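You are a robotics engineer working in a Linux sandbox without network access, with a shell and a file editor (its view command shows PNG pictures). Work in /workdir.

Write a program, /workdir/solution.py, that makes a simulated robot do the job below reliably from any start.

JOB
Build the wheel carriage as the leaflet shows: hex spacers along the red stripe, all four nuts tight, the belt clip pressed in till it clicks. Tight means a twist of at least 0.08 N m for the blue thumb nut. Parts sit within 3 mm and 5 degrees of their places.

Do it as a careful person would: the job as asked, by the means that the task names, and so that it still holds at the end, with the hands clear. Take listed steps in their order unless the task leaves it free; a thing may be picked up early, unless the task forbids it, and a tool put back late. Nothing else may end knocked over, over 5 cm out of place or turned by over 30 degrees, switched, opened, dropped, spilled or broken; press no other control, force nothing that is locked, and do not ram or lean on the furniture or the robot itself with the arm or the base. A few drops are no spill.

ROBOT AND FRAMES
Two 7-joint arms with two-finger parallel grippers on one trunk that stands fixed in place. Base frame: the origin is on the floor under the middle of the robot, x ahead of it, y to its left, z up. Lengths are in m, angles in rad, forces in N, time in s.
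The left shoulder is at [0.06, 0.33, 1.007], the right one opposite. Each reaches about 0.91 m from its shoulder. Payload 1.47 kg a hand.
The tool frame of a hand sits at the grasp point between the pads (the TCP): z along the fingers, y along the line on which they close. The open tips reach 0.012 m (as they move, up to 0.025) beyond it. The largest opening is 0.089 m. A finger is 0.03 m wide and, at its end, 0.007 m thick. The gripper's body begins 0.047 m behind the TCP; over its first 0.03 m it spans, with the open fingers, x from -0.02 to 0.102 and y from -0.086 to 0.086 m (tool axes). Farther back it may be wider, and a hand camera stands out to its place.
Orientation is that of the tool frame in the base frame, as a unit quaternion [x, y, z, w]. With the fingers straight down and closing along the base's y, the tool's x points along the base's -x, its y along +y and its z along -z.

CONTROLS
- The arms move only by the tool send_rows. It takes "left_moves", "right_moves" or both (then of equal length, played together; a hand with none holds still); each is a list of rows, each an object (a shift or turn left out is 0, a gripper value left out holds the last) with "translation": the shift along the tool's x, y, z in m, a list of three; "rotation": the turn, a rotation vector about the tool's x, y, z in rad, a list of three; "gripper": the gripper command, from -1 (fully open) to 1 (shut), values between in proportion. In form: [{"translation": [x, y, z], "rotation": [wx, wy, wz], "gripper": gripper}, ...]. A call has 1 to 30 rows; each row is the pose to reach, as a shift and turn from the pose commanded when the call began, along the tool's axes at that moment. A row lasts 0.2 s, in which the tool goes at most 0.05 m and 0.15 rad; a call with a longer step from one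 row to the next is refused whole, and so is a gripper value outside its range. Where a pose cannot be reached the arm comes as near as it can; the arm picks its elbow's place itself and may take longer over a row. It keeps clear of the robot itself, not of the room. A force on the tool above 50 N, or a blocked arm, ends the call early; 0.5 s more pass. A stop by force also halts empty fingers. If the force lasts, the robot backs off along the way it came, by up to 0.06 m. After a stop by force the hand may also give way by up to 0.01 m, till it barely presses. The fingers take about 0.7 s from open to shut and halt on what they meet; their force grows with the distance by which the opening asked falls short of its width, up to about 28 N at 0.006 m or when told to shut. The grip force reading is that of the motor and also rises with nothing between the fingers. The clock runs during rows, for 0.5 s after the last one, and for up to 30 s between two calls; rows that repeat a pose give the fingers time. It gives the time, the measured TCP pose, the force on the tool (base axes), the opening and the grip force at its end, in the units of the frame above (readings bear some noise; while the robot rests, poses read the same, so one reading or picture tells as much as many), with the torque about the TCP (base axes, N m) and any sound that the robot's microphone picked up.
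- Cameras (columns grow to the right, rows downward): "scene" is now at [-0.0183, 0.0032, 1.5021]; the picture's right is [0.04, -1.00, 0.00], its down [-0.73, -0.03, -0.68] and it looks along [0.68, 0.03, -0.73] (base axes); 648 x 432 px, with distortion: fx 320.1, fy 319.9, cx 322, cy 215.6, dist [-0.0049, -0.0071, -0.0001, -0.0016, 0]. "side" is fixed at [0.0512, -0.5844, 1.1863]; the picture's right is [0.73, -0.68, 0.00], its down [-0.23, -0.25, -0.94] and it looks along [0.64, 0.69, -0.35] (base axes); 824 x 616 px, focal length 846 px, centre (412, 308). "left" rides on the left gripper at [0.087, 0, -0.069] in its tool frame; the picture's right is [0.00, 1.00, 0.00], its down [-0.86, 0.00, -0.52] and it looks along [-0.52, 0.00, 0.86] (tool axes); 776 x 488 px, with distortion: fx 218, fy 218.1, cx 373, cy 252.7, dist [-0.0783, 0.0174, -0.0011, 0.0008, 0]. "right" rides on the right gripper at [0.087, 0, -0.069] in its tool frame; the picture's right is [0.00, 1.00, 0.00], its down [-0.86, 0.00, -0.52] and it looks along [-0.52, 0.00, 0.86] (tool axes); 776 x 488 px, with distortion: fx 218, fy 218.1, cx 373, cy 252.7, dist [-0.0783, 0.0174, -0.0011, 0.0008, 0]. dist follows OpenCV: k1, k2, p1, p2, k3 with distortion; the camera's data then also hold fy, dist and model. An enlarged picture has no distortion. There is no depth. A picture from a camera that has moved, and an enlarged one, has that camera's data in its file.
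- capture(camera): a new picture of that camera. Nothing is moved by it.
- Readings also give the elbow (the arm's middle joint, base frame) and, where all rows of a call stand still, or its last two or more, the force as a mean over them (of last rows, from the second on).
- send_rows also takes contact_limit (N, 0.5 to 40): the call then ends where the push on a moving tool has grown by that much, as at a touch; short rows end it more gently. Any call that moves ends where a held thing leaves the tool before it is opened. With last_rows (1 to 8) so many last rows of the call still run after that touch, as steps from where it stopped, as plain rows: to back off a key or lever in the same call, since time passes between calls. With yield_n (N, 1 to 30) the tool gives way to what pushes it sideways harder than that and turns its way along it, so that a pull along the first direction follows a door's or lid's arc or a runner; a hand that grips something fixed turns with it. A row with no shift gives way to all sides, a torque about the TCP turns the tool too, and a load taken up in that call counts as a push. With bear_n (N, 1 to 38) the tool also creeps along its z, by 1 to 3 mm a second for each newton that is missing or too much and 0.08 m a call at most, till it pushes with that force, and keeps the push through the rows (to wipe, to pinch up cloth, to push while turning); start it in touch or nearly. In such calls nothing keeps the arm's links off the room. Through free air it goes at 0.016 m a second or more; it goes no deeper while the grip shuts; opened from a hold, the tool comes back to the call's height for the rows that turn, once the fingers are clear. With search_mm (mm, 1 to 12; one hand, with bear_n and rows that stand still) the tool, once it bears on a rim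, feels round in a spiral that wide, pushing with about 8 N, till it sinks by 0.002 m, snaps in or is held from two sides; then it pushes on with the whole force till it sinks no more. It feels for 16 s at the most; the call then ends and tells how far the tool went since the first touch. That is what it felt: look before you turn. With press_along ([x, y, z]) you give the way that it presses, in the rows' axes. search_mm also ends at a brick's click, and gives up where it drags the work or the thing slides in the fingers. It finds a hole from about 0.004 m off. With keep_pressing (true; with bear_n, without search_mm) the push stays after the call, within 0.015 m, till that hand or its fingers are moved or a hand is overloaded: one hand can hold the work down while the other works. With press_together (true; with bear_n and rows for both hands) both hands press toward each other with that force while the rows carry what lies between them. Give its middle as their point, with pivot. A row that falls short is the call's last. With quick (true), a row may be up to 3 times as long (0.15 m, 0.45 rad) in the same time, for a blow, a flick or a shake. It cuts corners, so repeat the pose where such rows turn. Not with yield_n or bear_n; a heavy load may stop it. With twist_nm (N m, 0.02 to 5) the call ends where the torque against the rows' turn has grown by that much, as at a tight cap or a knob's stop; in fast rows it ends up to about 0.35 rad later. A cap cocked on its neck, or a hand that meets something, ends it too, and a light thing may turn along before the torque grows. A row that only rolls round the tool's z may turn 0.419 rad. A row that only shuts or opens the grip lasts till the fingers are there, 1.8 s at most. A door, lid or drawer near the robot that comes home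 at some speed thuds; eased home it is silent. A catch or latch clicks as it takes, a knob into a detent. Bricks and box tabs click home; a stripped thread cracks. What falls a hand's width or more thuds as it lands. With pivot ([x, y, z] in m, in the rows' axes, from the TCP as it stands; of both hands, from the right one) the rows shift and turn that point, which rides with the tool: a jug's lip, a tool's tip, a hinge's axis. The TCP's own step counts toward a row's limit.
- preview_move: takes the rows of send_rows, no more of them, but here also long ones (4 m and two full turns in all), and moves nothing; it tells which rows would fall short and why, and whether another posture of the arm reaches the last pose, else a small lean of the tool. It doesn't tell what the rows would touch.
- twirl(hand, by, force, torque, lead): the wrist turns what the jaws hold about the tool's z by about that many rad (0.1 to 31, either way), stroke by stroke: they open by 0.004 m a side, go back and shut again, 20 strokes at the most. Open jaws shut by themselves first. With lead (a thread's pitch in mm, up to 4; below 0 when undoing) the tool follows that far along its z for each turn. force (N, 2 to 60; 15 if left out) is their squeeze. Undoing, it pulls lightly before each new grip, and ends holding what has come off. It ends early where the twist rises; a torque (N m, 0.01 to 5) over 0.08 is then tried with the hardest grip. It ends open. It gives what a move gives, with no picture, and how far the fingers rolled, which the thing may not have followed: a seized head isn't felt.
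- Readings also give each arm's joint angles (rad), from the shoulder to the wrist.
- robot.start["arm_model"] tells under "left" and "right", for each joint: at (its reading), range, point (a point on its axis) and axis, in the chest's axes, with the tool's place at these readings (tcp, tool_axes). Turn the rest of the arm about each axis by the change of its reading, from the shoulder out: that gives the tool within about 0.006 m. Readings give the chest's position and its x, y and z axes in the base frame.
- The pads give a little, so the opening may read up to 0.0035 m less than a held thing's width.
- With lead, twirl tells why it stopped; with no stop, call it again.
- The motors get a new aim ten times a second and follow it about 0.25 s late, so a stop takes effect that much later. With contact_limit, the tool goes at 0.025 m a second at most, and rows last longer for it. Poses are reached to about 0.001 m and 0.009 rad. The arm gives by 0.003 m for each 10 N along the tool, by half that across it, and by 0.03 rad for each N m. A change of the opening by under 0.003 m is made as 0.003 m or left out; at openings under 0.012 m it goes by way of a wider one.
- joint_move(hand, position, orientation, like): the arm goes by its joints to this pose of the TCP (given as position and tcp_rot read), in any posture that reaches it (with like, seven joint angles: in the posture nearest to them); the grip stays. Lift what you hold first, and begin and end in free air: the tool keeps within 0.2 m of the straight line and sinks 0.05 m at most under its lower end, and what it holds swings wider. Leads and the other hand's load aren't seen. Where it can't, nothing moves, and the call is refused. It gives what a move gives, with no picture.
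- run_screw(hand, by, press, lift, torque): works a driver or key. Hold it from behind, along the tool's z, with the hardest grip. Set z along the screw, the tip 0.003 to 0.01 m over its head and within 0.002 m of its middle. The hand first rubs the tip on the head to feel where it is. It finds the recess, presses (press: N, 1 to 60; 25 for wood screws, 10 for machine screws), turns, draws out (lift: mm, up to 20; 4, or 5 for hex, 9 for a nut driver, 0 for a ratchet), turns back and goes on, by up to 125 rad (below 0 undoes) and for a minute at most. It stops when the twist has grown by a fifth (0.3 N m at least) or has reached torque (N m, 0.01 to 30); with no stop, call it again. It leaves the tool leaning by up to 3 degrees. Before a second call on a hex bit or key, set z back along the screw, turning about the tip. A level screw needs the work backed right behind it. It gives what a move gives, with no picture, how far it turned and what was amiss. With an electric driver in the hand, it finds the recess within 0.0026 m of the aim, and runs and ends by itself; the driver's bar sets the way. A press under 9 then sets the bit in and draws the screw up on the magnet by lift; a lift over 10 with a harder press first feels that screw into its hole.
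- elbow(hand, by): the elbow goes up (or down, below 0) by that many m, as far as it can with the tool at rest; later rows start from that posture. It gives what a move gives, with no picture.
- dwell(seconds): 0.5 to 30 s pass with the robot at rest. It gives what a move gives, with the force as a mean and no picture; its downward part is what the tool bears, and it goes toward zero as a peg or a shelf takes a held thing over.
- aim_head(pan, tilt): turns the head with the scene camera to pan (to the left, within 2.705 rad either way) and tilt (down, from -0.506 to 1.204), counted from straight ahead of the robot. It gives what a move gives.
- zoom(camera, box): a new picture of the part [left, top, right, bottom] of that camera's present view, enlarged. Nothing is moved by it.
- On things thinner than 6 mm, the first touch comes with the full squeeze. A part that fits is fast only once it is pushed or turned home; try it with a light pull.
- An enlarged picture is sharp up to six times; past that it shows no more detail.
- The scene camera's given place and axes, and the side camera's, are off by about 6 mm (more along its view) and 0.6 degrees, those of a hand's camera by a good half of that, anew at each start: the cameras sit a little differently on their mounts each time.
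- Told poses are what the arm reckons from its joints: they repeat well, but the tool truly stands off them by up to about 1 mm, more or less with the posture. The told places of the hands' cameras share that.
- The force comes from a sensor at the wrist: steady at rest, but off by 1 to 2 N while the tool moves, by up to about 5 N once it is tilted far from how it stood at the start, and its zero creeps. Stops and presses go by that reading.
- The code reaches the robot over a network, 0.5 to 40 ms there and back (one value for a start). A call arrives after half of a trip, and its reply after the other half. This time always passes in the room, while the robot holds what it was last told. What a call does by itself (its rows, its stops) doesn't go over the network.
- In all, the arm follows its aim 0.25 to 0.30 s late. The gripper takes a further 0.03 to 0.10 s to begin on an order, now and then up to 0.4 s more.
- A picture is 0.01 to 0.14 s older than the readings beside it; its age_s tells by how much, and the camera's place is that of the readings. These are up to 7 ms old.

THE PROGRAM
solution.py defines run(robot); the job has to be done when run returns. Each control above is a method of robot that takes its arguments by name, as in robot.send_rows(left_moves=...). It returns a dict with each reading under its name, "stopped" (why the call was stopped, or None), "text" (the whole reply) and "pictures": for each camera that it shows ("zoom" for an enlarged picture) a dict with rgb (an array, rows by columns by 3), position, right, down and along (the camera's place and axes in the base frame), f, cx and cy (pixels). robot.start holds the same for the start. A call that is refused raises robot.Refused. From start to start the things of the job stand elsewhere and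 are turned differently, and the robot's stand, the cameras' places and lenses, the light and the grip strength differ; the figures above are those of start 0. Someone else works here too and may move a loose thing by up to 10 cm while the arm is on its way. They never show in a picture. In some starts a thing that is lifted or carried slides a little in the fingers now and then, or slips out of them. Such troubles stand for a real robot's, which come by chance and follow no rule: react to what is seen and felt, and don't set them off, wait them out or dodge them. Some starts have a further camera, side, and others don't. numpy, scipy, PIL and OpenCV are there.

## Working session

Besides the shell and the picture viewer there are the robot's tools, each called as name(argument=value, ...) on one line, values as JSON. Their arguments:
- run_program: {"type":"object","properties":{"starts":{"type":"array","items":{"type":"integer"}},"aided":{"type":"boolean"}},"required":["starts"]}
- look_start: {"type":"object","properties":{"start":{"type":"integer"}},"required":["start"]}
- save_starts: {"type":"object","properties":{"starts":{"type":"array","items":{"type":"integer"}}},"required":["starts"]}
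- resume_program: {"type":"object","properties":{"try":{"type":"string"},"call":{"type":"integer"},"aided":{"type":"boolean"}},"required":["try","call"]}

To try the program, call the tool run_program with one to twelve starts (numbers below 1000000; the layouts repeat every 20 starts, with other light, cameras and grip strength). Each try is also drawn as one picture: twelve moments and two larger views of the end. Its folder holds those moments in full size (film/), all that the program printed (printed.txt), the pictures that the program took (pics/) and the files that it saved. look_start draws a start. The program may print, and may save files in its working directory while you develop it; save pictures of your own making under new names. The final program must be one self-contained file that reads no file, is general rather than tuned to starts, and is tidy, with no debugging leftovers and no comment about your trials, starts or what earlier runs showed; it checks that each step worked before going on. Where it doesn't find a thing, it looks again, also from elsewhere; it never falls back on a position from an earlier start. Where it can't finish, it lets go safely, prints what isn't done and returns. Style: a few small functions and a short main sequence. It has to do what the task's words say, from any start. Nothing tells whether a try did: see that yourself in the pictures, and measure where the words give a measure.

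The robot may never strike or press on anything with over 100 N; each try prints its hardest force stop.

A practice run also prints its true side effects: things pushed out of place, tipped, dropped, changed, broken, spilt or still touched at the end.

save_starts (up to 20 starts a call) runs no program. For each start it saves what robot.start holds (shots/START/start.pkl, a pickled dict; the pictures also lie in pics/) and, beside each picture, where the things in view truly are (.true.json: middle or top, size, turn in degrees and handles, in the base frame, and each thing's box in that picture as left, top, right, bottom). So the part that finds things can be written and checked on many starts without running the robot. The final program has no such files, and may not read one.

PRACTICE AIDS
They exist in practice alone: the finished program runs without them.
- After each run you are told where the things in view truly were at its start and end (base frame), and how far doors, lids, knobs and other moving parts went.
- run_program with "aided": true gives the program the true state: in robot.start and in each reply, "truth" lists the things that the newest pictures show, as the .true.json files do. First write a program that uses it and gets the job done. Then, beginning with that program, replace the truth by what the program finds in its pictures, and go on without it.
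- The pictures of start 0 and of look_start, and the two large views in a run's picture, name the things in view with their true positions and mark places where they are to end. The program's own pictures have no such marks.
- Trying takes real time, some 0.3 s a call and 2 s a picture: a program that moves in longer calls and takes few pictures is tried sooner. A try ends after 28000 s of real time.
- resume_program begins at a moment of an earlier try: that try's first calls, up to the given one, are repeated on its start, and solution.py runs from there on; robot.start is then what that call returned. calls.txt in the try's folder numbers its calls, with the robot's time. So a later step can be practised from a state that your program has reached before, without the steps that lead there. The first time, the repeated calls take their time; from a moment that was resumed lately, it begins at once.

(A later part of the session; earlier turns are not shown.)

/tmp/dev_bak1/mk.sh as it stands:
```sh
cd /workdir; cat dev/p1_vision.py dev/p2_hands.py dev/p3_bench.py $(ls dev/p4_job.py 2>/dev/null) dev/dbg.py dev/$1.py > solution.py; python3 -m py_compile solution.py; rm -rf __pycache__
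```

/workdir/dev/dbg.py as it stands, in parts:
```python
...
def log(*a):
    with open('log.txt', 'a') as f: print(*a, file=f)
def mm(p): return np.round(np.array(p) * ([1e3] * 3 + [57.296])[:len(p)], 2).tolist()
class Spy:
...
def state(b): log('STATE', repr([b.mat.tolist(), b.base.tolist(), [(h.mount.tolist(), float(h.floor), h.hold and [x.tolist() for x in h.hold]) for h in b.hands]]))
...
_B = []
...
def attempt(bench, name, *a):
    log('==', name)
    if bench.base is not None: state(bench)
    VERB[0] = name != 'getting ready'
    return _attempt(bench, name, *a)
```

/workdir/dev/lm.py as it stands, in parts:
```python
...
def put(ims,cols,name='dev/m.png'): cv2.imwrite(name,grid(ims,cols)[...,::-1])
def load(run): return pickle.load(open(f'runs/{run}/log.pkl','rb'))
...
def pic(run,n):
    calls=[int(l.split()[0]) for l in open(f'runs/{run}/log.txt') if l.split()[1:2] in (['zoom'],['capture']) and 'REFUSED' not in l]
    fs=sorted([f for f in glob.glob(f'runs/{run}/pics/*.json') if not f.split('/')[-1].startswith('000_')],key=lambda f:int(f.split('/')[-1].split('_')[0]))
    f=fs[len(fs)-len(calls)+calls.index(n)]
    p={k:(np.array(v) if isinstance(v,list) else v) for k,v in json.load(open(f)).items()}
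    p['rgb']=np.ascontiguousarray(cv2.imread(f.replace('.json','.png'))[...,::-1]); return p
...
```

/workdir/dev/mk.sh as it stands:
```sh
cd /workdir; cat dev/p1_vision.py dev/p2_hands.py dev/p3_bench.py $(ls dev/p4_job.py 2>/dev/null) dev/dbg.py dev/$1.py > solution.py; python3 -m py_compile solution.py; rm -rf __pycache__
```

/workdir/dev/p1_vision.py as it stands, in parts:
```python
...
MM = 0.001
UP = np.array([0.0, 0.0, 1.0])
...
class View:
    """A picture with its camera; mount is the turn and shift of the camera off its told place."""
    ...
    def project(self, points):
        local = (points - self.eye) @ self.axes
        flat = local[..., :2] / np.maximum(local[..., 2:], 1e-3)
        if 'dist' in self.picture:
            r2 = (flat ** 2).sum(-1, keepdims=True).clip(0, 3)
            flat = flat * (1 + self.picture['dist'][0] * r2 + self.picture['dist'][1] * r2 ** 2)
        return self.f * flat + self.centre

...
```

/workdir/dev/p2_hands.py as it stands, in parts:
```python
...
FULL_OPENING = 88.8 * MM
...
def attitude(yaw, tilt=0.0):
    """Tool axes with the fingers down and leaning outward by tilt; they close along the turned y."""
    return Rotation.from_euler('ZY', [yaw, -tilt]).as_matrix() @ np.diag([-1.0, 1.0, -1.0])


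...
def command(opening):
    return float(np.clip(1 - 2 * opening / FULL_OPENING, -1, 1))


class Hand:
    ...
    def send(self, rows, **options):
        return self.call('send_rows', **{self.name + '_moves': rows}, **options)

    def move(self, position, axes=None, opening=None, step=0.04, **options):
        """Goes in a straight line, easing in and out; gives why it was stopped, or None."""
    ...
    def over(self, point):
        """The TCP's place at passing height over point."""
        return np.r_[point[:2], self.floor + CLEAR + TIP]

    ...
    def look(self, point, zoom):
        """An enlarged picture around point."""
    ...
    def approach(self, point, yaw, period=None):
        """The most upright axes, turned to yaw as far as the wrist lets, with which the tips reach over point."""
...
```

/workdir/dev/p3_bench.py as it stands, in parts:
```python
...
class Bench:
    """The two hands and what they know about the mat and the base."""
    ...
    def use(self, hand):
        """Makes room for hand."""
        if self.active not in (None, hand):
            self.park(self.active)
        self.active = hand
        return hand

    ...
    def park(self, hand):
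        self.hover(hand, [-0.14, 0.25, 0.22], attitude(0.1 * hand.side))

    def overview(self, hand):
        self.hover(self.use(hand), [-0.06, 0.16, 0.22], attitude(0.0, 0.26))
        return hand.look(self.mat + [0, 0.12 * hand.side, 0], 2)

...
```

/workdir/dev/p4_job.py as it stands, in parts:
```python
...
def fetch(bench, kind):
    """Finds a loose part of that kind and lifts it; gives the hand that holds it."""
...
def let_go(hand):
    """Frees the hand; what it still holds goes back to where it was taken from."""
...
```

View /workdir/dev/m1.png

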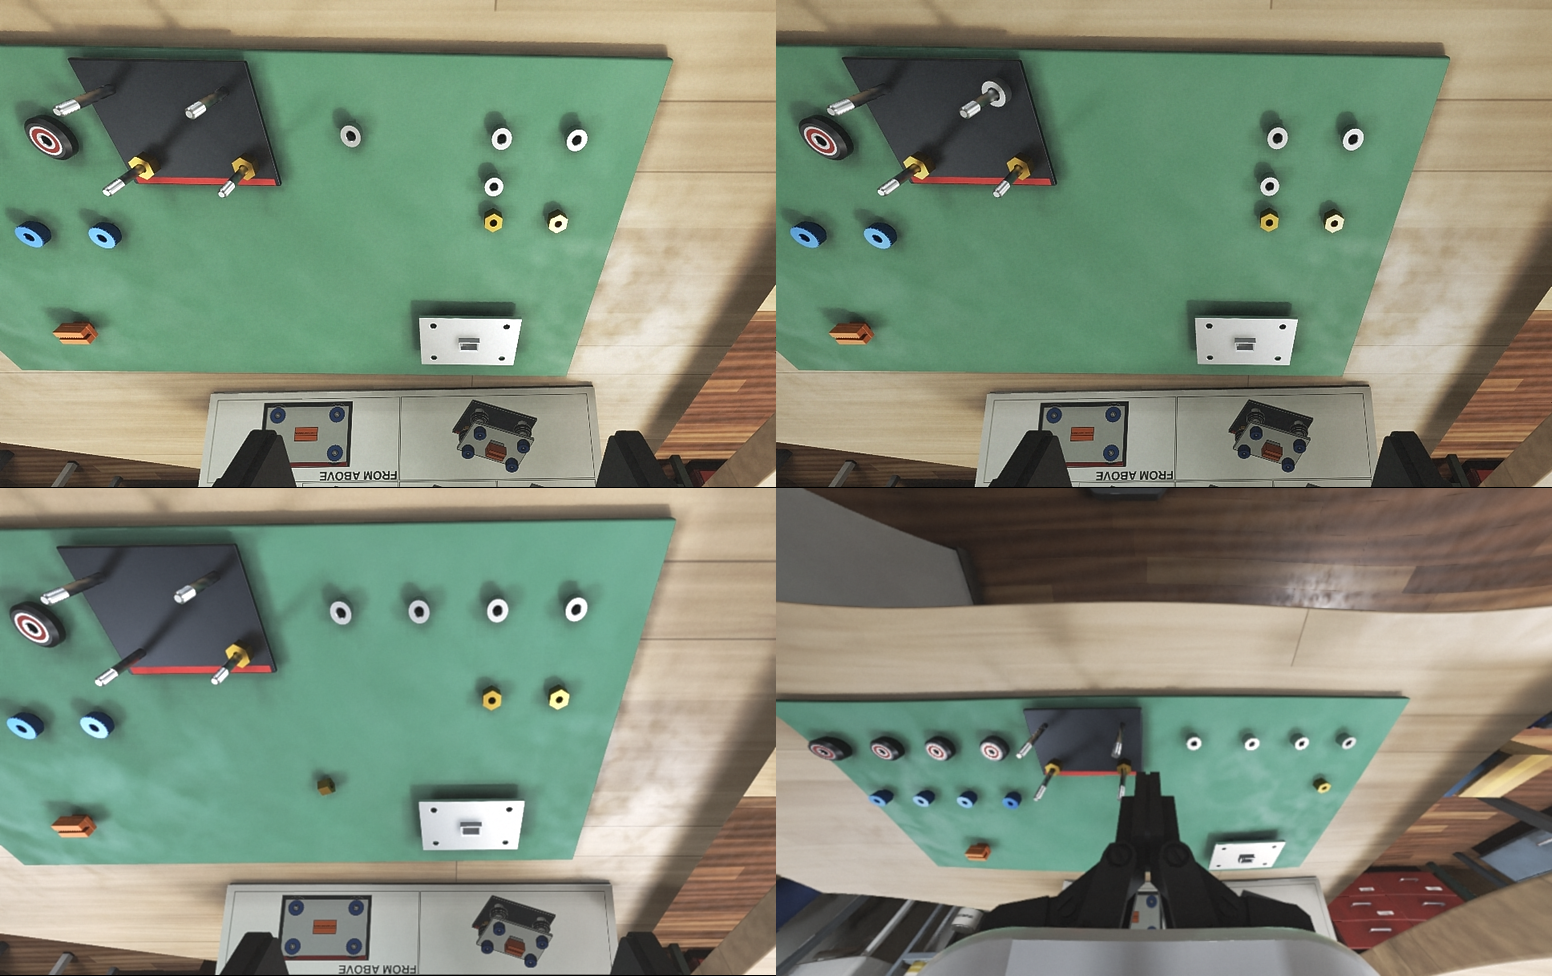

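```bash
cd /workdir; cat > dev/e11.py <<'P'
def drop(hand, goal):
    shift = hand.axes.T @ (goal - hand.position); n = 10
    rows = [dict(translation=(shift * min(i / n, 1)).tolist(), gripper=1 if i < 6 else command(hand.width + 10 * MM)) for i in range(1, n + 3)]
    hand.send(rows); hand.hold = None
def top_view(hand, p, zoom=5):
    axes = attitude(0.1 * hand.side + np.arctan2(*(p[:3] - hand.shoulder)[1::-1]), 0.45)
    hand.move(p[:3] + 0.13 * UP - axes @ [0.087, 0, -0.069], axes, FULL_OPENING)
    return hand.look(p[:3], zoom)
def run(robot):
    robot = Spy(robot)
    try:
        b = Bench(robot); _B.append(b)
        attempt(b, 'getting ready', get_ready); attempt(b, 'base', bring_base); state(b)
        h = b.left
        h.move(np.array([0.45, 0.1, 1.15]), attitude(np.pi / 2), 0.012)
        robot.aim_head(pan=0.15, tilt=0.45)
        v = View(robot.capture(camera='scene')['pictures']['scene'])
        for p, z in ((h.position + 0.1 * UP, 2), (h.position, 6)):
            c = v.project(p); robot.zoom(camera='scene', box=[*(c - np.array([324, 216]) / z).tolist(), *(c + np.array([324, 216]) / z).tolist()])
        robot.aim_head(pan=0.0, tilt=0.8)
        b.park(h)
        for kind, x, y in (('round', 0.0, 0.05), ('hex', 0.03, 0.06), ('wheel', 0.02, -0.04), ('wheel', 0.0, -0.1), ('nut', 0.02, -0.06), ('nut', 0.04, -0.06), ('nut', 0.05, -0.1), ('nut', 0.03, -0.12), ('clip', 0.03, -0.04), ('plate', 0.04, 0.04)):
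            log('== drop', kind)
            try: h = fetch(b, kind)
            except Setback as e:
                log('NOTE fail', e); [let_go(g) for g in b.hands]; continue
            drop(h, h.over(b.mat + [x, y, 0]))
            b.overview(h)
            log('TRUTH', [(t['name'], mm(t['centre']), t.get('yaw'), t.get('tilt')) for t in robot.truth if t['name'].split()[0] != 'xx' and abs(t.get('tilt') or 0) > 5])
        robot.capture(camera='scene')
        for t in list(robot.truth):
            if abs(t.get('tilt') or 0) > 5 and abs(t['centre'][2] - 0.76) < 0.03 and t['centre'][0] < 0.86:
                p = np.array(t['centre']); h = b.use(b.left if p[1] > 0 else b.right)
                log('LOOK', t)
                top_view(h, p)
                axes = h.approach(p, 0.0)
                h.move(h.over(p), axes); h.look(p, 6)
        print('done')
    except Exception:
        log(_tb.format_exc()); print(_tb.format_exc()[-300:])
P
sh dev/mk.sh e11; python3 - <<'P'
import json
t=json.load(open('/workdir/shots/1/pics/000_scene.true.json')) if __import__('os').path.exists('/workdir/shots/1/pics/000_scene.true.json') else None
print(str(t)[:900])
P
ls shots/1 shots/1/pics; grep -h -m1 -o "'centre'.\{200\}" -r runs/00*/log.txt runs/00*/printed.txt | head -3
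```

```text
{'time_s': 0.0, 'things': [{'name': 'carriage base plate', 'centre': [0.729, -0.015, 0.774], 'size': [0.096, 0.068, 0.052], 'yaw': -91.0, 'tilt': 0, 'foot_top_z': [0.748, 0.8], 'box': [295, 200, 322, 222]}, {'name': 'round spacer', 'centre': [0.617, 0.082, 0.752], 'size': [0.012, 0.012, 0.009], 'yaw': -91.0, 'tilt': 0, 'foot_top_z': [0.748, 0.757]}, {'name': 'round spacer', 'centre': [0.619, 0.174, 0.752], 'size': [0.012, 0.012, 0.009], 'yaw': -91.0, 'tilt': 0, 'foot_top_z': [0.748, 0.757]}, {'name': 'black guide wheel', 'centre': [0.617, -0.103, 0.753], 'size': [0.024, 0.024, 0.011], 'yaw': -91.0, 'tilt': 0, 'foot_top_z': [0.748, 0.759], 'box': [332, 232, 340, 238]}, {'name': 'round spacer', 'centre': [0.618, 0.128, 0.752], 'size': [0.012, 0.012, 0.009], 'yaw': -91.0, 'tilt': 0, 'foot_top_z': [0.748, 0.757]}, {'name': 'round spacer', 'centre': [0.62, 0.22, 0.752], 'size': [0.012, 0.012,
shots/1:
pics
start.pkl

shots/1/pics:
000_left.json
000_left.png
000_left.true.json
000_right.json
000_right.png
000_right.true.json
000_scene.json
000_scene.png
000_scene.true.json
000_side.json
000_side.png
000_side.true.json
'centre': [0.735, -0.012, 0.774], 'size': [0.096, 0.068, 0.052], 'yaw': -90.0, 'tilt': 0, 'foot_top_z': [0.748, 0.8]}, {'name': 'round spacer', 'centre': [0.62, 0.082, 0.752], 'size': [0.012, 0.012, 0.009], '
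'centre': [0.619, 0.174, 0.752], 'size': [0.012, 0.012, 0.009], 'yaw': -90.0, 'tilt': 0, 'foot_top_z': [0.748, 0.757]}, {'name': 'black guide wheel', 'centre': [0.625, -0.103, 0.753], 'size': [0.024, 0.024, 0
'centre': [0.619, 0.128, 0.752], 'size': [0.012, 0.012, 0.009], 'yaw': -90.0, 'tilt': 0, 'foot_top_z': [0.748, 0.757]}, {'name': 'round spacer', 'centre': [0.619, 0.22, 0.752], 'size': [0.012, 0.012, 0.009], 
```

run_program(starts=[7,8,9,10], aided=true)

```text
start 7: the program ran to its end; ended at 348 s after 225 calls; force stops 1, the hardest at 60 N; side effects: none; picture: runs/020_start7/film.png
truly, at the start (base frame, m): carriage base plate middle [0.736, 0.006, 0.774], turned -94.0 degrees; round spacer middle [0.627, 0.108, 0.752], turned -94.0 degrees; round spacer middle [0.634, 0.2, 0.752], turned -94.0 degrees; black guide wheel middle [0.62, -0.077, 0.753], turned -94.0 degrees; round spacer middle [0.63, 0.154, 0.752], turned -94.0 degrees; round spacer middle [0.637, 0.246, 0.752], turned -94.0 degrees; black guide wheel middle [0.616, -0.131, 0.753], turned -94.0 degrees; brass hex spacer middle [0.682, 0.105, 0.752], turned -94.0 degrees; brass hex spacer middle [0.688, 0.197, 0.752], turned -94.0 degrees; black guide wheel middle [0.613, -0.186, 0.753], turned -94.0 degrees; brass hex spacer middle [0.685, 0.151, 0.752], turned -94.0 degrees; brass hex spacer middle [0.691, 0.242, 0.752], turned -94.0 degrees; black guide wheel middle [0.609, -0.241, 0.753], turned -94.0 degrees; carriage top plate middle [0.802, 0.177, 0.762], turned -94.0 degrees; blue thumb nut middle [0.684, -0.086, 0.754], turned -94.0 degrees; blue thumb nut middle [0.681, -0.138, 0.754], turned -94.0 degrees
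truly, at the end (base frame, m): carriage base plate middle [0.629, 0.017, 0.774], turned -94.0 degrees; round spacer middle [0.672, 0.083, 0.752], turned -103.0 degrees; round spacer middle [0.634, 0.2, 0.752], turned -94.0 degrees; black guide wheel middle [0.77, -0.046, 0.753], turned -40.0 degrees; round spacer middle [0.63, 0.154, 0.752], turned -94.0 degrees; round spacer middle [0.637, 0.246, 0.752], turned -94.0 degrees; black guide wheel middle [0.616, -0.131, 0.753], turned -94.0 degrees; brass hex spacer middle [0.71, 0.089, 0.752], turned -99.0 degrees; brass hex spacer middle [0.688, 0.197, 0.752], turned -94.0 degrees; black guide wheel middle [0.613, -0.186, 0.753], turned -94.0 degrees; brass hex spacer middle [0.685, 0.151, 0.752], turned -94.0 degrees; brass hex spacer middle [0.691, 0.242, 0.752], turned -94.0 degrees; black guide wheel middle [0.609, -0.241, 0.753], turned -94.0 degrees; carriage top plate middle [0.777, 0.114, 0.758], turned -94.0 degrees; blue thumb nut middle [0.734, -0.098, 0.754], turned -92.0 degrees; blue thumb nut middle [0.681, -0.138, 0.754], turned -94.0 degrees
done

start 8: the program ran to its end; ended at 287 s after 196 calls; force stops 0; side effects: none; picture: runs/020_start8/film.png
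truly, at the start (base frame, m): carriage base plate middle [0.743, 0.008, 0.774], turned -92.0 degrees; round spacer middle [0.631, 0.108, 0.752], turned -92.0 degrees; round spacer middle [0.635, 0.2, 0.752], turned -92.0 degrees; black guide wheel middle [0.629, -0.077, 0.753], turned -92.0 degrees; round spacer middle [0.633, 0.154, 0.752], turned -92.0 degrees; round spacer middle [0.637, 0.246, 0.752], turned -92.0 degrees; black guide wheel middle [0.627, -0.132, 0.753], turned -92.0 degrees; brass hex spacer middle [0.686, 0.105, 0.752], turned -92.0 degrees; brass hex spacer middle [0.69, 0.197, 0.752], turned -92.0 degrees; black guide wheel middle [0.625, -0.187, 0.753], turned -92.0 degrees; brass hex spacer middle [0.688, 0.151, 0.752], turned -92.0 degrees; brass hex spacer middle [0.692, 0.243, 0.752], turned -92.0 degrees; black guide wheel middle [0.623, -0.242, 0.753], turned -92.0 degrees; carriage top plate middle [0.804, 0.181, 0.762], turned -92.0 degrees; blue thumb nut middle [0.694, -0.085, 0.754], turned -92.0 degrees; blue thumb nut middle [0.692, -0.137, 0.754], turned -92.0 degrees
truly, at the end (base frame, m): carriage base plate middle [0.631, 0.012, 0.774], turned -92.0 degrees; round spacer middle [0.673, 0.083, 0.752], turned -97.0 degrees; round spacer middle [0.635, 0.2, 0.752], turned -92.0 degrees; black guide wheel middle [0.723, -0.052, 0.753], turned -59.0 degrees; round spacer middle [0.633, 0.154, 0.752], turned -92.0 degrees; round spacer middle [0.637, 0.246, 0.752], turned -92.0 degrees; black guide wheel middle [0.627, -0.132, 0.753], turned -92.0 degrees; brass hex spacer middle [0.719, 0.086, 0.752], turned -95.0 degrees; brass hex spacer middle [0.69, 0.197, 0.752], turned -92.0 degrees; black guide wheel middle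 [0.625, -0.187, 0.753], turned -92.0 degrees; brass hex spacer middle [0.688, 0.151, 0.752], turned -92.0 degrees; brass hex spacer middle [0.692, 0.243, 0.752], turned -92.0 degrees; black guide wheel middle [0.623, -0.242, 0.753], turned -92.0 degrees; carriage top plate middle [0.778, 0.114, 0.753], turned -92.0 degrees; blue thumb nut middle [0.657, -0.131, 0.754], turned 11.0 degrees; blue thumb nut middle [0.692, -0.137, 0.754], turned -92.0 degrees
done

start 9: the program ran to its end; ended at 285 s after 197 calls; force stops 0; side effects: none; picture: runs/020_start9/film.png
truly, at the start (base frame, m): carriage base plate middle [0.73, 0.009, 0.774], turned -93.0 degrees; round spacer middle [0.62, 0.109, 0.752], turned -93.0 degrees; round spacer middle [0.624, 0.201, 0.752], turned -93.0 degrees; black guide wheel middle [0.616, -0.076, 0.753], turned -93.0 degrees; round spacer middle [0.622, 0.155, 0.752], turned -93.0 degrees; round spacer middle [0.626, 0.247, 0.752], turned -93.0 degrees; black guide wheel middle [0.614, -0.131, 0.753], turned -93.0 degrees; brass hex spacer middle [0.675, 0.106, 0.752], turned -93.0 degrees; brass hex spacer middle [0.679, 0.198, 0.752], turned -93.0 degrees; black guide wheel middle [0.611, -0.186, 0.753], turned -93.0 degrees; brass hex spacer middle [0.677, 0.152, 0.752], turned -93.0 degrees; brass hex spacer middle [0.681, 0.244, 0.752], turned -93.0 degrees; black guide wheel middle [0.609, -0.241, 0.753], turned -93.0 degrees; carriage top plate middle [0.793, 0.181, 0.762], turned -93.0 degrees; blue thumb nut middle [0.681, -0.084, 0.754], turned -93.0 degrees; blue thumb nut middle [0.678, -0.136, 0.754], turned -93.0 degrees
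truly, at the end (base frame, m): carriage base plate middle [0.63, 0.012, 0.774], turned -93.0 degrees; round spacer middle [0.669, 0.083, 0.752], turned -100.0 degrees; round spacer middle [0.624, 0.201, 0.752], turned -93.0 degrees; black guide wheel middle [0.753, -0.033, 0.753], turned -21.0 degrees; round spacer middle [0.622, 0.155, 0.752], turned -93.0 degrees; round spacer middle [0.626, 0.247, 0.752], turned -93.0 degrees; black guide wheel middle [0.614, -0.131, 0.753], turned -93.0 degrees; brass hex spacer middle [0.713, 0.086, 0.752], turned -88.0 degrees; brass hex spacer middle [0.679, 0.198, 0.752], turned -93.0 degrees; black guide wheel middle [0.611, -0.186, 0.753], turned -93.0 degrees; brass hex spacer middle [0.677, 0.152, 0.752], turned -93.0 degrees; brass hex spacer middle [0.681, 0.244, 0.752], turned -93.0 degrees; black guide wheel middle [0.609, -0.241, 0.753], turned -93.0 degrees; carriage top plate middle [0.773, 0.116, 0.758], turned -92.0 degrees; blue thumb nut middle [0.693, -0.091, 0.754], turned 52.0 degrees; blue thumb nut middle [0.678, -0.136, 0.754], turned -93.0 degrees
done

start 10: the program ran to its end; ended at 311 s after 224 calls; force stops 0; side effects: none; picture: runs/020_start10/film.png
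truly, at the start (base frame, m): carriage base plate middle [0.731, 0.007, 0.774], turned -95.0 degrees; round spacer middle [0.624, 0.111, 0.752], turned -95.0 degrees; round spacer middle [0.631, 0.203, 0.752], turned -95.0 degrees; black guide wheel middle [0.614, -0.074, 0.753], turned -95.0 degrees; round spacer middle [0.628, 0.157, 0.752], turned -95.0 degrees; round spacer middle [0.635, 0.249, 0.752], turned -95.0 degrees; black guide wheel middle [0.61, -0.129, 0.753], turned -95.0 degrees; brass hex spacer middle [0.679, 0.107, 0.752], turned -95.0 degrees; brass hex spacer middle [0.686, 0.198, 0.752], turned -95.0 degrees; black guide wheel middle [0.606, -0.183, 0.753], turned -95.0 degrees; brass hex spacer middle [0.682, 0.153, 0.752], turned -95.0 degrees; brass hex spacer middle [0.69, 0.244, 0.752], turned -95.0 degrees; black guide wheel middle [0.601, -0.238, 0.753], turned -95.0 degrees; carriage top plate middle [0.8, 0.177, 0.762], turned -95.0 degrees; blue thumb nut middle [0.679, -0.084, 0.754], turned -95.0 degrees; blue thumb nut middle [0.675, -0.136, 0.754], turned -95.0 degrees
truly, at the end (base frame, m): carriage base plate middle [0.626, 0.013, 0.774], turned -95.0 degrees; round spacer middle [0.672, 0.08, 0.752], turned -105.0 degrees; round spacer middle [0.631, 0.203, 0.752], turned -95.0 degrees; black guide wheel middle [0.762, -0.029, 0.753], turned -68.0 degrees; round spacer middle [0.628, 0.157, 0.752], turned -95.0 degrees; round spacer middle [0.635, 0.249, 0.752], turned -95.0 degrees; black guide wheel middle [0.61, -0.129, 0.753], turned -95.0 degrees; brass hex spacer middle [0.707, 0.087, 0.752], turned -94.0 degrees; brass hex spacer middle [0.686, 0.198, 0.752], turned -95.0 degrees; black guide wheel middle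 [0.606, -0.183, 0.753], turned -95.0 degrees; brass hex spacer middle [0.682, 0.153, 0.752], turned -95.0 degrees; brass hex spacer middle [0.69, 0.244, 0.752], turned -95.0 degrees; black guide wheel middle [0.601, -0.238, 0.753], turned -95.0 degrees; carriage top plate middle [0.774, 0.111, 0.753], turned -94.0 degrees; blue thumb nut middle [0.751, -0.053, 0.755], turned -38.0 degrees; blue thumb nut middle [0.703, -0.029, 0.755], turned -165.0 degrees
done
```

```bash
cd /workdir; for s in 7 8 9 10; do echo "=== $s"; grep -E "^(== drop|TRUTH|LOOK|NOTE|  NOTE)|left the tool|force on the tool (is|was|exc)|above 50" runs/020_start$s/log.txt | cut -c1-260; done; grep -n "scene" runs/020_start7/log.txt | cut -c1-100
```

```text
=== 7
== drop round
TRUTH []
== drop hex
TRUTH []
== drop wheel
TRUTH []
== drop wheel
TRUTH []
== drop nut
NOTE fail the grip missed the nut
== drop nut
TRUTH [('black guide wheel', [770.0, -46.0, 753.0], -40.0, 180)]
== drop nut
TRUTH [('black guide wheel', [770.0, -46.0, 753.0], -40.0, 180)]
== drop nut
TRUTH [('black guide wheel', [770.0, -46.0, 753.0], -40.0, 180)]
== drop clip
TRUTH [('black guide wheel', [770.0, -46.0, 753.0], -40.0, 180)]
== drop plate
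TRUTH [('black guide wheel', [770.0, -46.0, 753.0], -40.0, 180), ('carriage top plate', [777.0, 114.0, 758.0], -94.0, 6)]
LOOK {'name': 'black guide wheel', 'centre': [0.77, -0.046, 0.753], 'size': [0.024, 0.024, 0.011], 'yaw': -40.0, 'tilt': 180, 'foot_top_z': [0.748, 0.759]}
LOOK {'name': 'carriage top plate', 'centre': [0.777, 0.114, 0.758], 'size': [0.088, 0.058, 0.01], 'yaw': -94.0, 'tilt': 6, 'foot_top_z': [0.748, 0.767]}
=== 8
== drop round
TRUTH []
== drop hex
TRUTH []
== drop wheel
TRUTH []
== drop wheel
TRUTH [('black guide wheel', [723.0, -52.0, 753.0], -59.0, 180)]
== drop nut
TRUTH [('black guide wheel', [723.0, -52.0, 753.0], -59.0, 180), ('blue thumb nut', [657.0, -131.0, 754.0], 11.0, 180)]
== drop nut
NOTE fail the nut has gone
== drop nut
NOTE fail the nut has gone
== drop nut
NOTE fail the nut has gone
== drop clip
TRUTH [('black guide wheel', [723.0, -52.0, 753.0], -59.0, 180), ('blue thumb nut', [657.0, -131.0, 754.0], 11.0, 180)]
== drop plate
TRUTH [('black guide wheel', [723.0, -52.0, 753.0], -59.0, 180), ('blue thumb nut', [657.0, -131.0, 754.0], 11.0, 180)]
LOOK {'name': 'black guide wheel', 'centre': [0.723, -0.052, 0.753], 'size': [0.024, 0.024, 0.011], 'yaw': -59.0, 'tilt': 180, 'foot_top_z': [0.748, 0.759]}
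LOOK {'name': 'blue thumb nut', 'centre': [0.657, -0.131, 0.754], 'size': [0.016, 0.016, 0.012], 'yaw': 11.0, 'tilt': 180, 'foot_top_z': [0.748, 0.76]}
=== 9
== drop round
TRUTH []
== drop hex
TRUTH []
== drop wheel
TRUTH []
== drop wheel
TRUTH []
== drop nut
TRUTH [('blue thumb nut', [693.0, -91.0, 754.0], 52.0, 180)]
== drop nut
NOTE fail the nut has gone
== drop nut
NOTE fail the nut has gone
== drop nut
NOTE fail the nut has gone
== drop clip
TRUTH [('blue thumb nut', [693.0, -91.0, 754.0], 52.0, 180)]
== drop plate
TRUTH [('carriage top plate', [773.0, 116.0, 758.0], -92.0, 6), ('blue thumb nut', [693.0, -91.0, 754.0], 52.0, 180)]
LOOK {'name': 'carriage top plate', 'centre': [0.773, 0.116, 0.758], 'size': [0.088, 0.058, 0.01], 'yaw': -92.0, 'tilt': 6, 'foot_top_z': [0.748, 0.767]}
LOOK {'name': 'blue thumb nut', 'centre': [0.693, -0.091, 0.754], 'size': [0.016, 0.016, 0.012], 'yaw': 52.0, 'tilt': 180, 'foot_top_z': [0.748, 0.76]}
=== 10
== drop round
TRUTH []
== drop hex
TRUTH []
== drop wheel
TRUTH []
== drop wheel
TRUTH [('black guide wheel', [762.0, -29.0, 753.0], -68.0, 180)]
== drop nut
TRUTH [('black guide wheel', [762.0, -29.0, 753.0], -68.0, 180)]
== drop nut
TRUTH [('black guide wheel', [762.0, -29.0, 753.0], -68.0, 180), ('blue thumb nut', [755.0, -51.0, 755.0], 6.0, 90)]
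== drop nut
TRUTH [('black guide wheel', [762.0, -29.0, 753.0], -68.0, 180), ('blue thumb nut', [755.0, -51.0, 755.0], 6.0, 90), ('blue thumb nut', [703.0, -29.0, 755.0], -165.0, 90)]
== drop nut
TRUTH [('black guide wheel', [762.0, -29.0, 753.0], -68.0, 180), ('blue thumb nut', [755.0, -51.0, 755.0], 6.0, 90), ('blue thumb nut', [703.0, -29.0, 755.0], -165.0, 90)]
== drop clip
TRUTH [('black guide wheel', [762.0, -29.0, 753.0], -68.0, 180), ('blue thumb nut', [751.0, -53.0, 755.0], -38.0, 90), ('blue thumb nut', [703.0, -29.0, 755.0], -165.0, 90)]
== drop plate
TRUTH [('black guide wheel', [762.0, -29.0, 753.0], -68.0, 180), ('blue thumb nut', [751.0, -53.0, 755.0], -38.0, 90), ('blue thumb nut', [703.0, -29.0, 755.0], -165.0, 90)]
LOOK {'name': 'black guide wheel', 'centre': [0.762, -0.029, 0.753], 'size': [0.024, 0.024, 0.011], 'yaw': -68.0, 'tilt': 180, 'foot_top_z': [0.748, 0.759]}
LOOK {'name': 'blue thumb nut', 'centre': [0.751, -0.053, 0.755], 'size': [0.016, 0.016, 0.012], 'yaw': -38.0, 'tilt': 90, 'foot_top_z': [0.745, 0.766]}
LOOK {'name': 'blue thumb nut', 'centre': [0.703, -0.029, 0.755], 'size': [0.016, 0.016, 0.012], 'yaw': -165.0, 'tilt': 90, 'foot_top_z': [0.745, 0.766]}
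63:58 capture scene 
64:59 zoom scene 
65:60 zoom scene 
279:214 capture scene 
```

```bash
cd /workdir; grep -n -B16 -A6 "grip missed" runs/020_start7/log.txt | cut -c1-290; grep -n -A12 "^LOOK" runs/020_start10/log.txt | grep -E "zoom|LOOK" | cut -c1-80;  grep -n -A12 "^LOOK" runs/020_start9/log.txt | grep -E "zoom|LOOK" | cut -c1-80; python3 dev/lm.py 020_start7 2 1.3 59 60
```

```text
151-TRUTH []
152-== drop nut
153-123 send_rows right 4  p [653.0, -150.6, 968.1] e [0.1, -15.1, -0.3] F [0.0, -0.2, 0.3] T [0.01, 0.0, 0.01] w 88.8 0.1 el [0.21, -0.32, 1.26] t 189.8 real 229  
154-124 zoom right 
155-125 zoom right 
156-    fit nut [685.62, -86.65, 748.99, 0.0] share 0.97
157-126 send_rows right 9  p [684.0, -86.3, 848.9] e [0.1, 0.2, 0.0] F [-0.3, 0.0, 0.2] T [0.0, -0.05, 0.0] w 26.0 0.0 el [0.31, -0.28, 1.16] t 192.6 real 232  
158-127 zoom right 
159-    fit nut [686.48, -86.46, 748.99, 0.0] share 0.80
160-128 zoom right 
161-129 send_rows right 18  p [686.0, -86.0, 849.0] e [-74.7, 0.2, 0.1] F [0.0, 0.2, 0.1] T [-0.03, -0.01, 0.01] w 26.0 0.1 el [0.3, -0.26, 1.17] t 196.9 real 237  
162-130 send_rows right 19  p [686.4, -86.4, 848.7] e [-150.3, -0.1, -0.3] F [0.0, 0.3, 0.3] T [-0.05, 0.0, 0.02] w 26.0 0.0 el [0.29, -0.24, 1.16] t 201.2 real 240  
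163-131 send_rows right 23 {'contact_limit': 3} p [686.1, -86.8, 776.1] e [-149.7, -0.3, 0.2] F [-0.1, 0.1, 0.1] T [-0.03, -0.03, 0.01] w 26.0 0.1 el [0.31, -0.23, 1.14] t 206.5 real 245  
164-132 zoom right 
165-    fit nut [684.86, -86.76, 748.99, 0.0] share 0.58
166-133 send_rows right 1  p [686.1, -86.8, 776.2] e [-149.7, -0.3, 0.2] F [-0.2, 0.1, 0.4] T [-0.02, -0.03, 0.02] w 18.8 27.6 el [0.31, -0.23, 1.14] t 207.5 real 248  
167:NOTE fail the grip missed the nut
168-134 send_rows left 1  p [572.3, 260.1, 968.3] e [5.8, 0.1, 0.1] F [-0.3, -0.2, -0.5] T [0.05, -0.04, -0.01] w 88.8 0.0 el [0.16, 0.32, 1.29] t 208.3 real 250  
169-135 send_rows right 1  p [686.2, -86.7, 775.6] e [-149.7, -0.3, 0.2] F [-0.1, 0.2, 1.1] T [-0.01, -0.03, 0.02] w 25.5 0.4 el [0.31, -0.23, 1.14] t 209.5 real 255  
170-136 send_rows right 9  p [686.4, -87.0, 849.4] e [-149.7, -0.1, 0.2] F [0.3, 0.2, -0.1] T [-0.04, 0.06, 0.01] w 25.5 0.0 el [0.29, -0.23, 1.17] t 211.8 real 258  
171-== drop nut
172-137 send_rows right 18  p [669.0, -118.5, 908.6] e [-75.6, -7.5, 5.9] F [0.0, -0.1, 0.1] T [0.01, -0.01, 0.01] w 88.8 0.1 el [0.26, -0.27, 1.22] t 216.0 real 262  
173-138 send_rows right 18  p [652.4, -150.5, 968.0] e [-0.2, -14.8, 0.0] F [0.1, 0.1, 0.0] T [0.0, 0.01, 0.01] w 88.8 0.0 el [0.21, -0.31, 1.27] t 220.2 real 265  
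281:LOOK {'name': 'black guide wheel', 'centre': [0.762, -0.029, 0.753], 'size':
283-214 zoom right 
285-216 zoom right 
286:LOOK {'name': 'blue thumb nut', 'centre': [0.751, -0.053, 0.755], 'size': [0
288-218 zoom right 
290-220 zoom right 
291:LOOK {'name': 'blue thumb nut', 'centre': [0.703, -0.029, 0.755], 'size': [0
293-222 zoom right 
295-224 zoom right 
248:LOOK {'name': 'carriage top plate', 'centre': [0.773, 0.116, 0.758], 'size':
250-190 zoom left 
252-192 zoom left 
254:LOOK {'name': 'blue thumb nut', 'centre': [0.693, -0.091, 0.754], 'size': [0
256-195 zoom right 
258-197 zoom right 
```

View /workdir/dev/m.png

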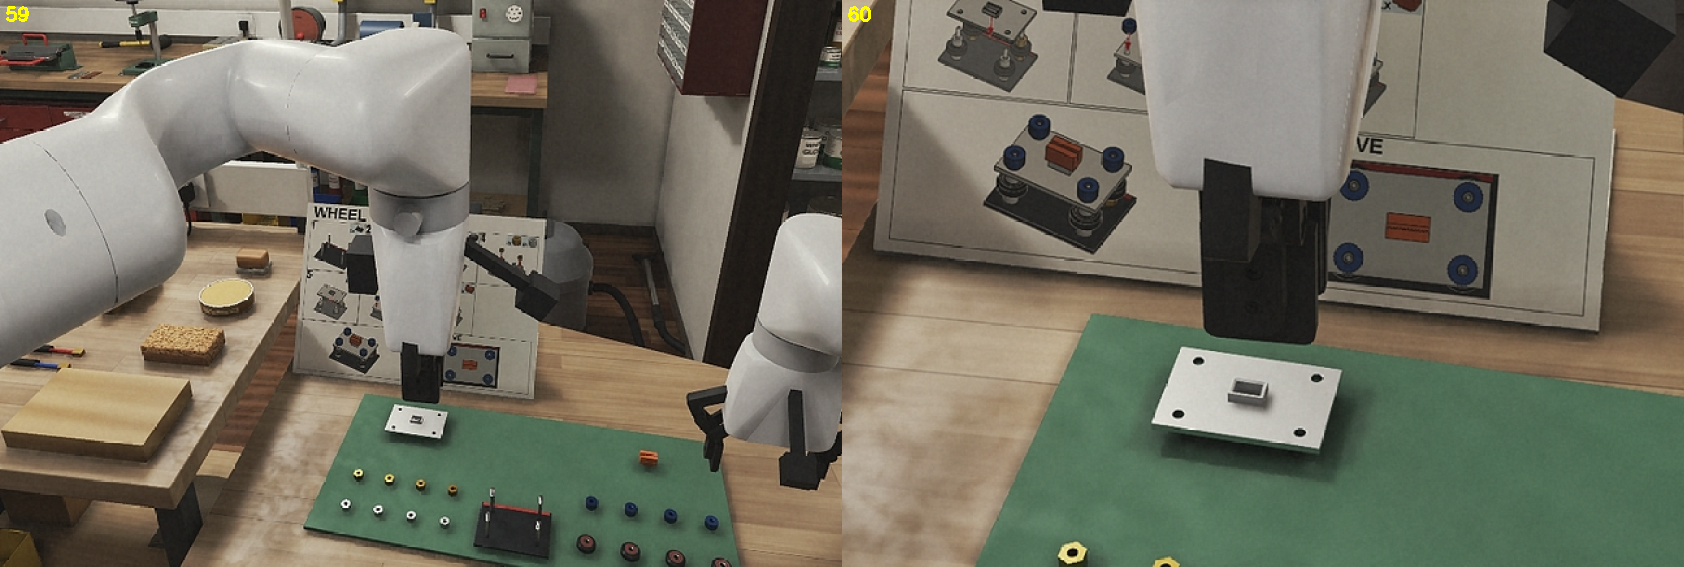

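```bash
cd /workdir; python3 - <<'P'
import sys; sys.path.insert(0,'dev')
from lm import *
ims=[pic('020_start10',n)['rgb'] for n in (218,220,222,224)]+[pic('020_start9',n)['rgb'] for n in (195,197)]
ims=[i[84:404,188:588] for i in ims]
a=pic('020_start7',59)['rgb'][130:320,240:440]
ims.append(cv2.resize(a,(337,320),interpolation=cv2.INTER_CUBIC))
ims.append(pic('020_start9',125)['rgb'][84:404,188:588])
put(ims,4,'dev/m1.png')
P
grep -n -E "stopped in" runs/020_start7/log.txt | cut -c1-300
```

```text
276:212 send_rows left 11  p [722.2, 97.3, 906.3] e [0.7, -12.8, 1.8] F [17.4, 4.1, 27.2] T [-1.4, -0.05, 1.4] w 89.3 2.2 el [0.29, 0.26, 1.19] t 330.1 real 417 stopped in row 5 (right hand): the force on the tool passed its limit at 60 {'stops so far': '1, the hardest at 60 N'}
```

View /workdir/dev/m1.png

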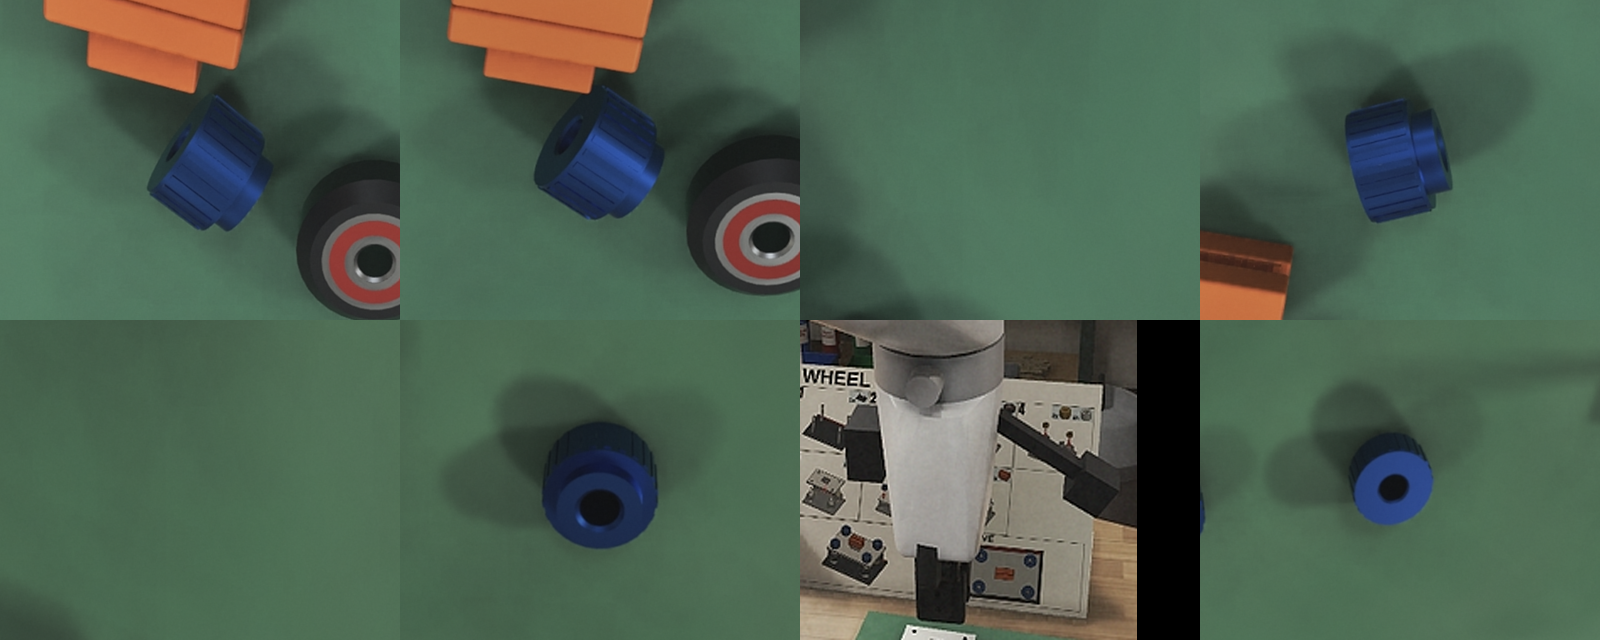

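```bash
cd /workdir; sed -n '268,290p' runs/020_start7/log.txt | cut -c1-250; sed -n '254,259p' runs/020_start9/log.txt | cut -c1-250; grep -n "^212\|^211\|^210" runs/020_start7/calls.txt | cut -c1-400
```

```text
206 zoom left 
    fit plate [801.37, 174.87, 757.04, -4.13] share 0.75
207 send_rows left 1  p [804.6, 174.8, 789.1] e [-4.0, -11.5, -0.1] F [-0.2, -0.1, 0.2] T [0.06, -0.05, -0.01] w 18.5 28.0 el [0.35, 0.28, 1.07] t 321.1 real 403  
208 zoom left 
    fit plate [801.52, 174.3, 757.03, -4.08] share 0.89
209 send_rows left 8  p [804.9, 174.7, 846.8] e [-4.0, -11.5, -0.1] F [-0.5, -0.4, -0.8] T [0.06, -0.09, -0.01] w 18.5 27.5 el [0.34, 0.28, 1.09] t 324.1 real 411  
210 send_rows left 12  p [756.0, 71.0, 832.7] e [-3.3, -10.2, -0.4] F [8.4, 20.0, -13.7] T [-0.94, 0.26, -0.16] w 28.8 0.1 el [0.33, 0.25, 1.11] t 327.1 real 414  
211 send_rows left 5  p [756.6, 70.9, 847.4] e [-3.5, -10.6, 0.2] F [7.0, 21.8, -15.2] T [-0.77, 0.07, -0.27] w 28.8 0.0 el [0.32, 0.25, 1.12] t 328.6 real 416  
212 send_rows left 11  p [722.2, 97.3, 906.3] e [0.7, -12.8, 1.8] F [17.4, 4.1, 27.2] T [-1.4, -0.05, 1.4] w 89.3 2.2 el [0.29, 0.26, 1.19] t 330.1 real 417 stopped in row 5 (right hand): the force on the tool passed its limit at 60 {'stops so far': 
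213 zoom left 
TRUTH [('black guide wheel', [770.0, -46.0, 753.0], -40.0, 180), ('carriage top plate', [777.0, 114.0, 758.0], -94.0, 6)]
214 capture scene 
215 send_rows left 13  p [574.8, 259.4, 951.8] e [6.2, 1.9, 0.4] F [-0.1, -0.2, -0.4] T [0.05, -0.02, -0.02] w 88.8 0.0 el [0.17, 0.33, 1.28] t 333.9 real 422  {'stops so far': '1, the hardest at 60 N'}
LOOK {'name': 'black guide wheel', 'centre': [0.77, -0.046, 0.753], 'size': [0.024, 0.024, 0.011], 'yaw': -40.0, 'tilt': 180, 'foot_top_z': [0.748, 0.759]}
216 send_rows right 10  p [766.7, -33.6, 848.7] e [7.3, -11.3, 0.3] F [-0.3, 0.0, 0.4] T [-0.01, -0.04, 0.0] w 88.8 0.1 el [0.33, -0.21, 1.05] t 335.2 real 423  {'right hand out of reach, approached as far as the arm can': 'row 4 (row 4: the arm is s
217 zoom right 
218 send_rows right 5  p [770.2, -45.6, 848.5] e [-0.0, -14.1, 0.1] F [0.1, 0.0, 0.1] T [0.0, 0.01, 0.01] w 88.8 0.0 el [0.32, -0.22, 1.09] t 336.9 real 425  {'stops so far': '1, the hardest at 60 N'}
219 zoom right 
220 send_rows right 16  p [571.9, -239.5, 969.7] e [-6.1, 0.2, -0.2] F [0.1, 0.2, 0.0] T [-0.03, 0.01, 0.0] w 88.8 0.2 el [0.16, -0.31, 1.29] t 340.7 real 428  {'stops so far': '1, the hardest at 60 N'}
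221 joint_move right 0 {'position': [0.5723166814446449, -0.24050716757774349, 0.9680000000000002], 'orientation': [0.04997916927067833, 0.9987502603949662, 0.0, 0.0], 'like': [-0.2, 0.4, 0.4, 1.8, -0.15, 1.1, -2.8]} p [572.5, -240.1, 967.4] e [-5.8,
LOOK {'name': 'carriage top plate', 'centre': [0.777, 0.114, 0.758], 'size': [0.088, 0.058, 0.01], 'yaw': -94.0, 'tilt': 6, 'foot_top_z': [0.748, 0.767]}
222 send_rows left 18  p [838.4, 116.7, 876.7] e [-8.5, -21.9, -0.4] F [-0.5, -0.1, 0.1] T [0.01, -0.07, -0.03] w 88.8 0.0 el [0.35, 0.25, 1.04] t 345.7 real 433  {'left hand out of reach, approached as far as the arm can': 'row 13 (row 13: the arm i
223 zoom left 
LOOK {'name': 'blue thumb nut', 'centre': [0.693, -0.091, 0.754], 'size': [0.016, 0.016, 0.012], 'yaw': 52.0, 'tilt': 180, 'foot_top_z': [0.748, 0.76]}
194 send_rows right 16  p [798.3, -62.6, 860.4] e [14.8, -25.6, 0.0] F [-0.6, 0.4, 0.4] T [-0.06, -0.06, -0.03] w 88.8 0.0 el [0.33, -0.28, 1.12] t 282.2 real 334  
195 zoom right 
196 send_rows right 9  p [692.7, -90.8, 848.1] e [-0.0, -0.5, 0.2] F [-0.3, 0.0, 0.3] T [0.02, -0.05, 0.0] w 88.8 0.1 el [0.32, -0.29, 1.15] t 284.6 real 337  
197 zoom right 
210:210 327.1 s send_rows
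211:211 328.6 s send_rows
212:212 330.1 s send_rows
```

```bash
cd /workdir; sed -n '232,268p' runs/020_start7/log.txt | cut -c1-200
```

```text
181 send_rows right 10  p [651.6, -149.2, 968.2] e [-0.1, -15.1, -0.1] F [-0.3, 0.1, -0.2] T [-0.01, -0.07, 0.01] w 88.8 0.0 el [0.2, -0.3, 1.27] t 288.2 real 358  
182 zoom right 
TRUTH [('black guide wheel', [770.0, -46.0, 753.0], -40.0, 180)]
== drop clip
183 send_rows right 4  p [651.6, -151.2, 968.2] e [-0.1, -15.1, -0.1] F [0.1, 0.2, 0.3] T [-0.04, 0.01, 0.0] w 88.8 0.1 el [0.2, -0.3, 1.27] t 289.6 real 359  
184 zoom right 
185 zoom right 
    fit clip [775.52, -172.73, 748.99, -3.53] share 0.89
186 send_rows right 10  p [777.2, -172.5, 847.7] e [-3.6, -5.6, -0.1] F [0.0, 0.1, 0.2] T [-0.03, -0.01, 0.02] w 33.9 0.0 el [0.34, -0.27, 1.09] t 293.1 real 364  
187 zoom right 
    fit clip [775.96, -172.67, 748.99, -3.84] share 0.91
188 zoom right 
189 send_rows right 20 {'contact_limit': 3} p [777.4, -172.5, 785.7] e [-3.6, -5.6, -0.1] F [-0.2, 0.2, 0.4] T [-0.03, -0.03, 0.02] w 33.9 0.0 el [0.34, -0.28, 1.08] t 298.0 real 369  
190 zoom right 
    fit clip [776.31, -172.71, 748.99, -3.58] share 0.61
191 send_rows right 1  p [777.4, -172.5, 785.7] e [-4.0, -5.6, -0.1] F [-0.1, 0.1, 0.1] T [-0.02, -0.02, 0.03] w 24.1 28.0 el [0.34, -0.28, 1.08] t 299.4 real 372  
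192 zoom right 
    fit clip [776.62, -172.41, 748.99, -4.48] share 0.50
193 send_rows right 9  p [777.2, -172.8, 849.3] e [-4.0, -5.6, -0.1] F [0.0, 0.0, 0.3] T [-0.01, -0.02, 0.0] w 24.1 27.8 el [0.34, -0.28, 1.09] t 301.9 real 377  
194 send_rows right 12  p [739.4, -31.4, 848.7] e [-3.9, -5.8, 0.1] F [0.2, -0.1, 0.0] T [0.01, 0.02, 0.0] w 34.4 0.0 el [0.33, -0.21, 1.04] t 305.1 real 381  
195 send_rows right 11  p [729.1, -49.6, 868.5] e [-3.0, -7.0, -0.2] F [-0.4, -0.2, 0.6] T [0.03, -0.05, 0.02] w 88.8 0.1 el [0.33, -0.2, 0.98] t 306.2 real 383  {'right hand out of reach, approached 
196 zoom right 
TRUTH [('black guide wheel', [770.0, -46.0, 753.0], -40.0, 180)]
== drop plate
197 send_rows right 14  p [728.0, -51.5, 870.8] e [-3.1, -6.4, -0.2] F [-0.2, 0.3, 0.2] T [-0.04, -0.04, 0.0] w 88.8 0.0 el [0.33, -0.2, 0.98] t 307.2 real 384  {'right hand out of reach, approached a
198 send_rows left 8  p [651.8, 168.8, 967.7] e [-0.2, -14.9, 0.0] F [-0.8, -0.3, 0.0] T [0.03, -0.12, -0.02] w 88.8 0.1 el [0.2, 0.31, 1.27] t 309.4 real 386  
199 zoom left 
200 zoom left 
    fit plate [783.38, 175.77, 756.29, -4.19] share 0.45
201 zoom left 
    fit plate [802.28, 174.4, 756.51, -4.17] share 1.00
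202 send_rows left 11  p [804.6, 174.4, 847.5] e [-4.0, -11.5, -0.1] F [-0.1, -0.1, -0.2] T [0.01, -0.02, -0.03] w 28.8 0.1 el [0.34, 0.28, 1.09] t 314.0 real 392  
203 zoom left 
    fit plate [801.32, 175.17, 756.92, -4.11] share 1.00
204 zoom left 
205 send_rows left 19 {'contact_limit': 3} p [804.6, 174.8, 789.0] e [-4.0, -11.5, -0.1] F [-0.4, -0.5, 0.2] T [0.07, -0.07, -0.01] w 28.8 0.0 el [0.35, 0.28, 1.07] t 319.1 real 398  
206 zoom left 
```

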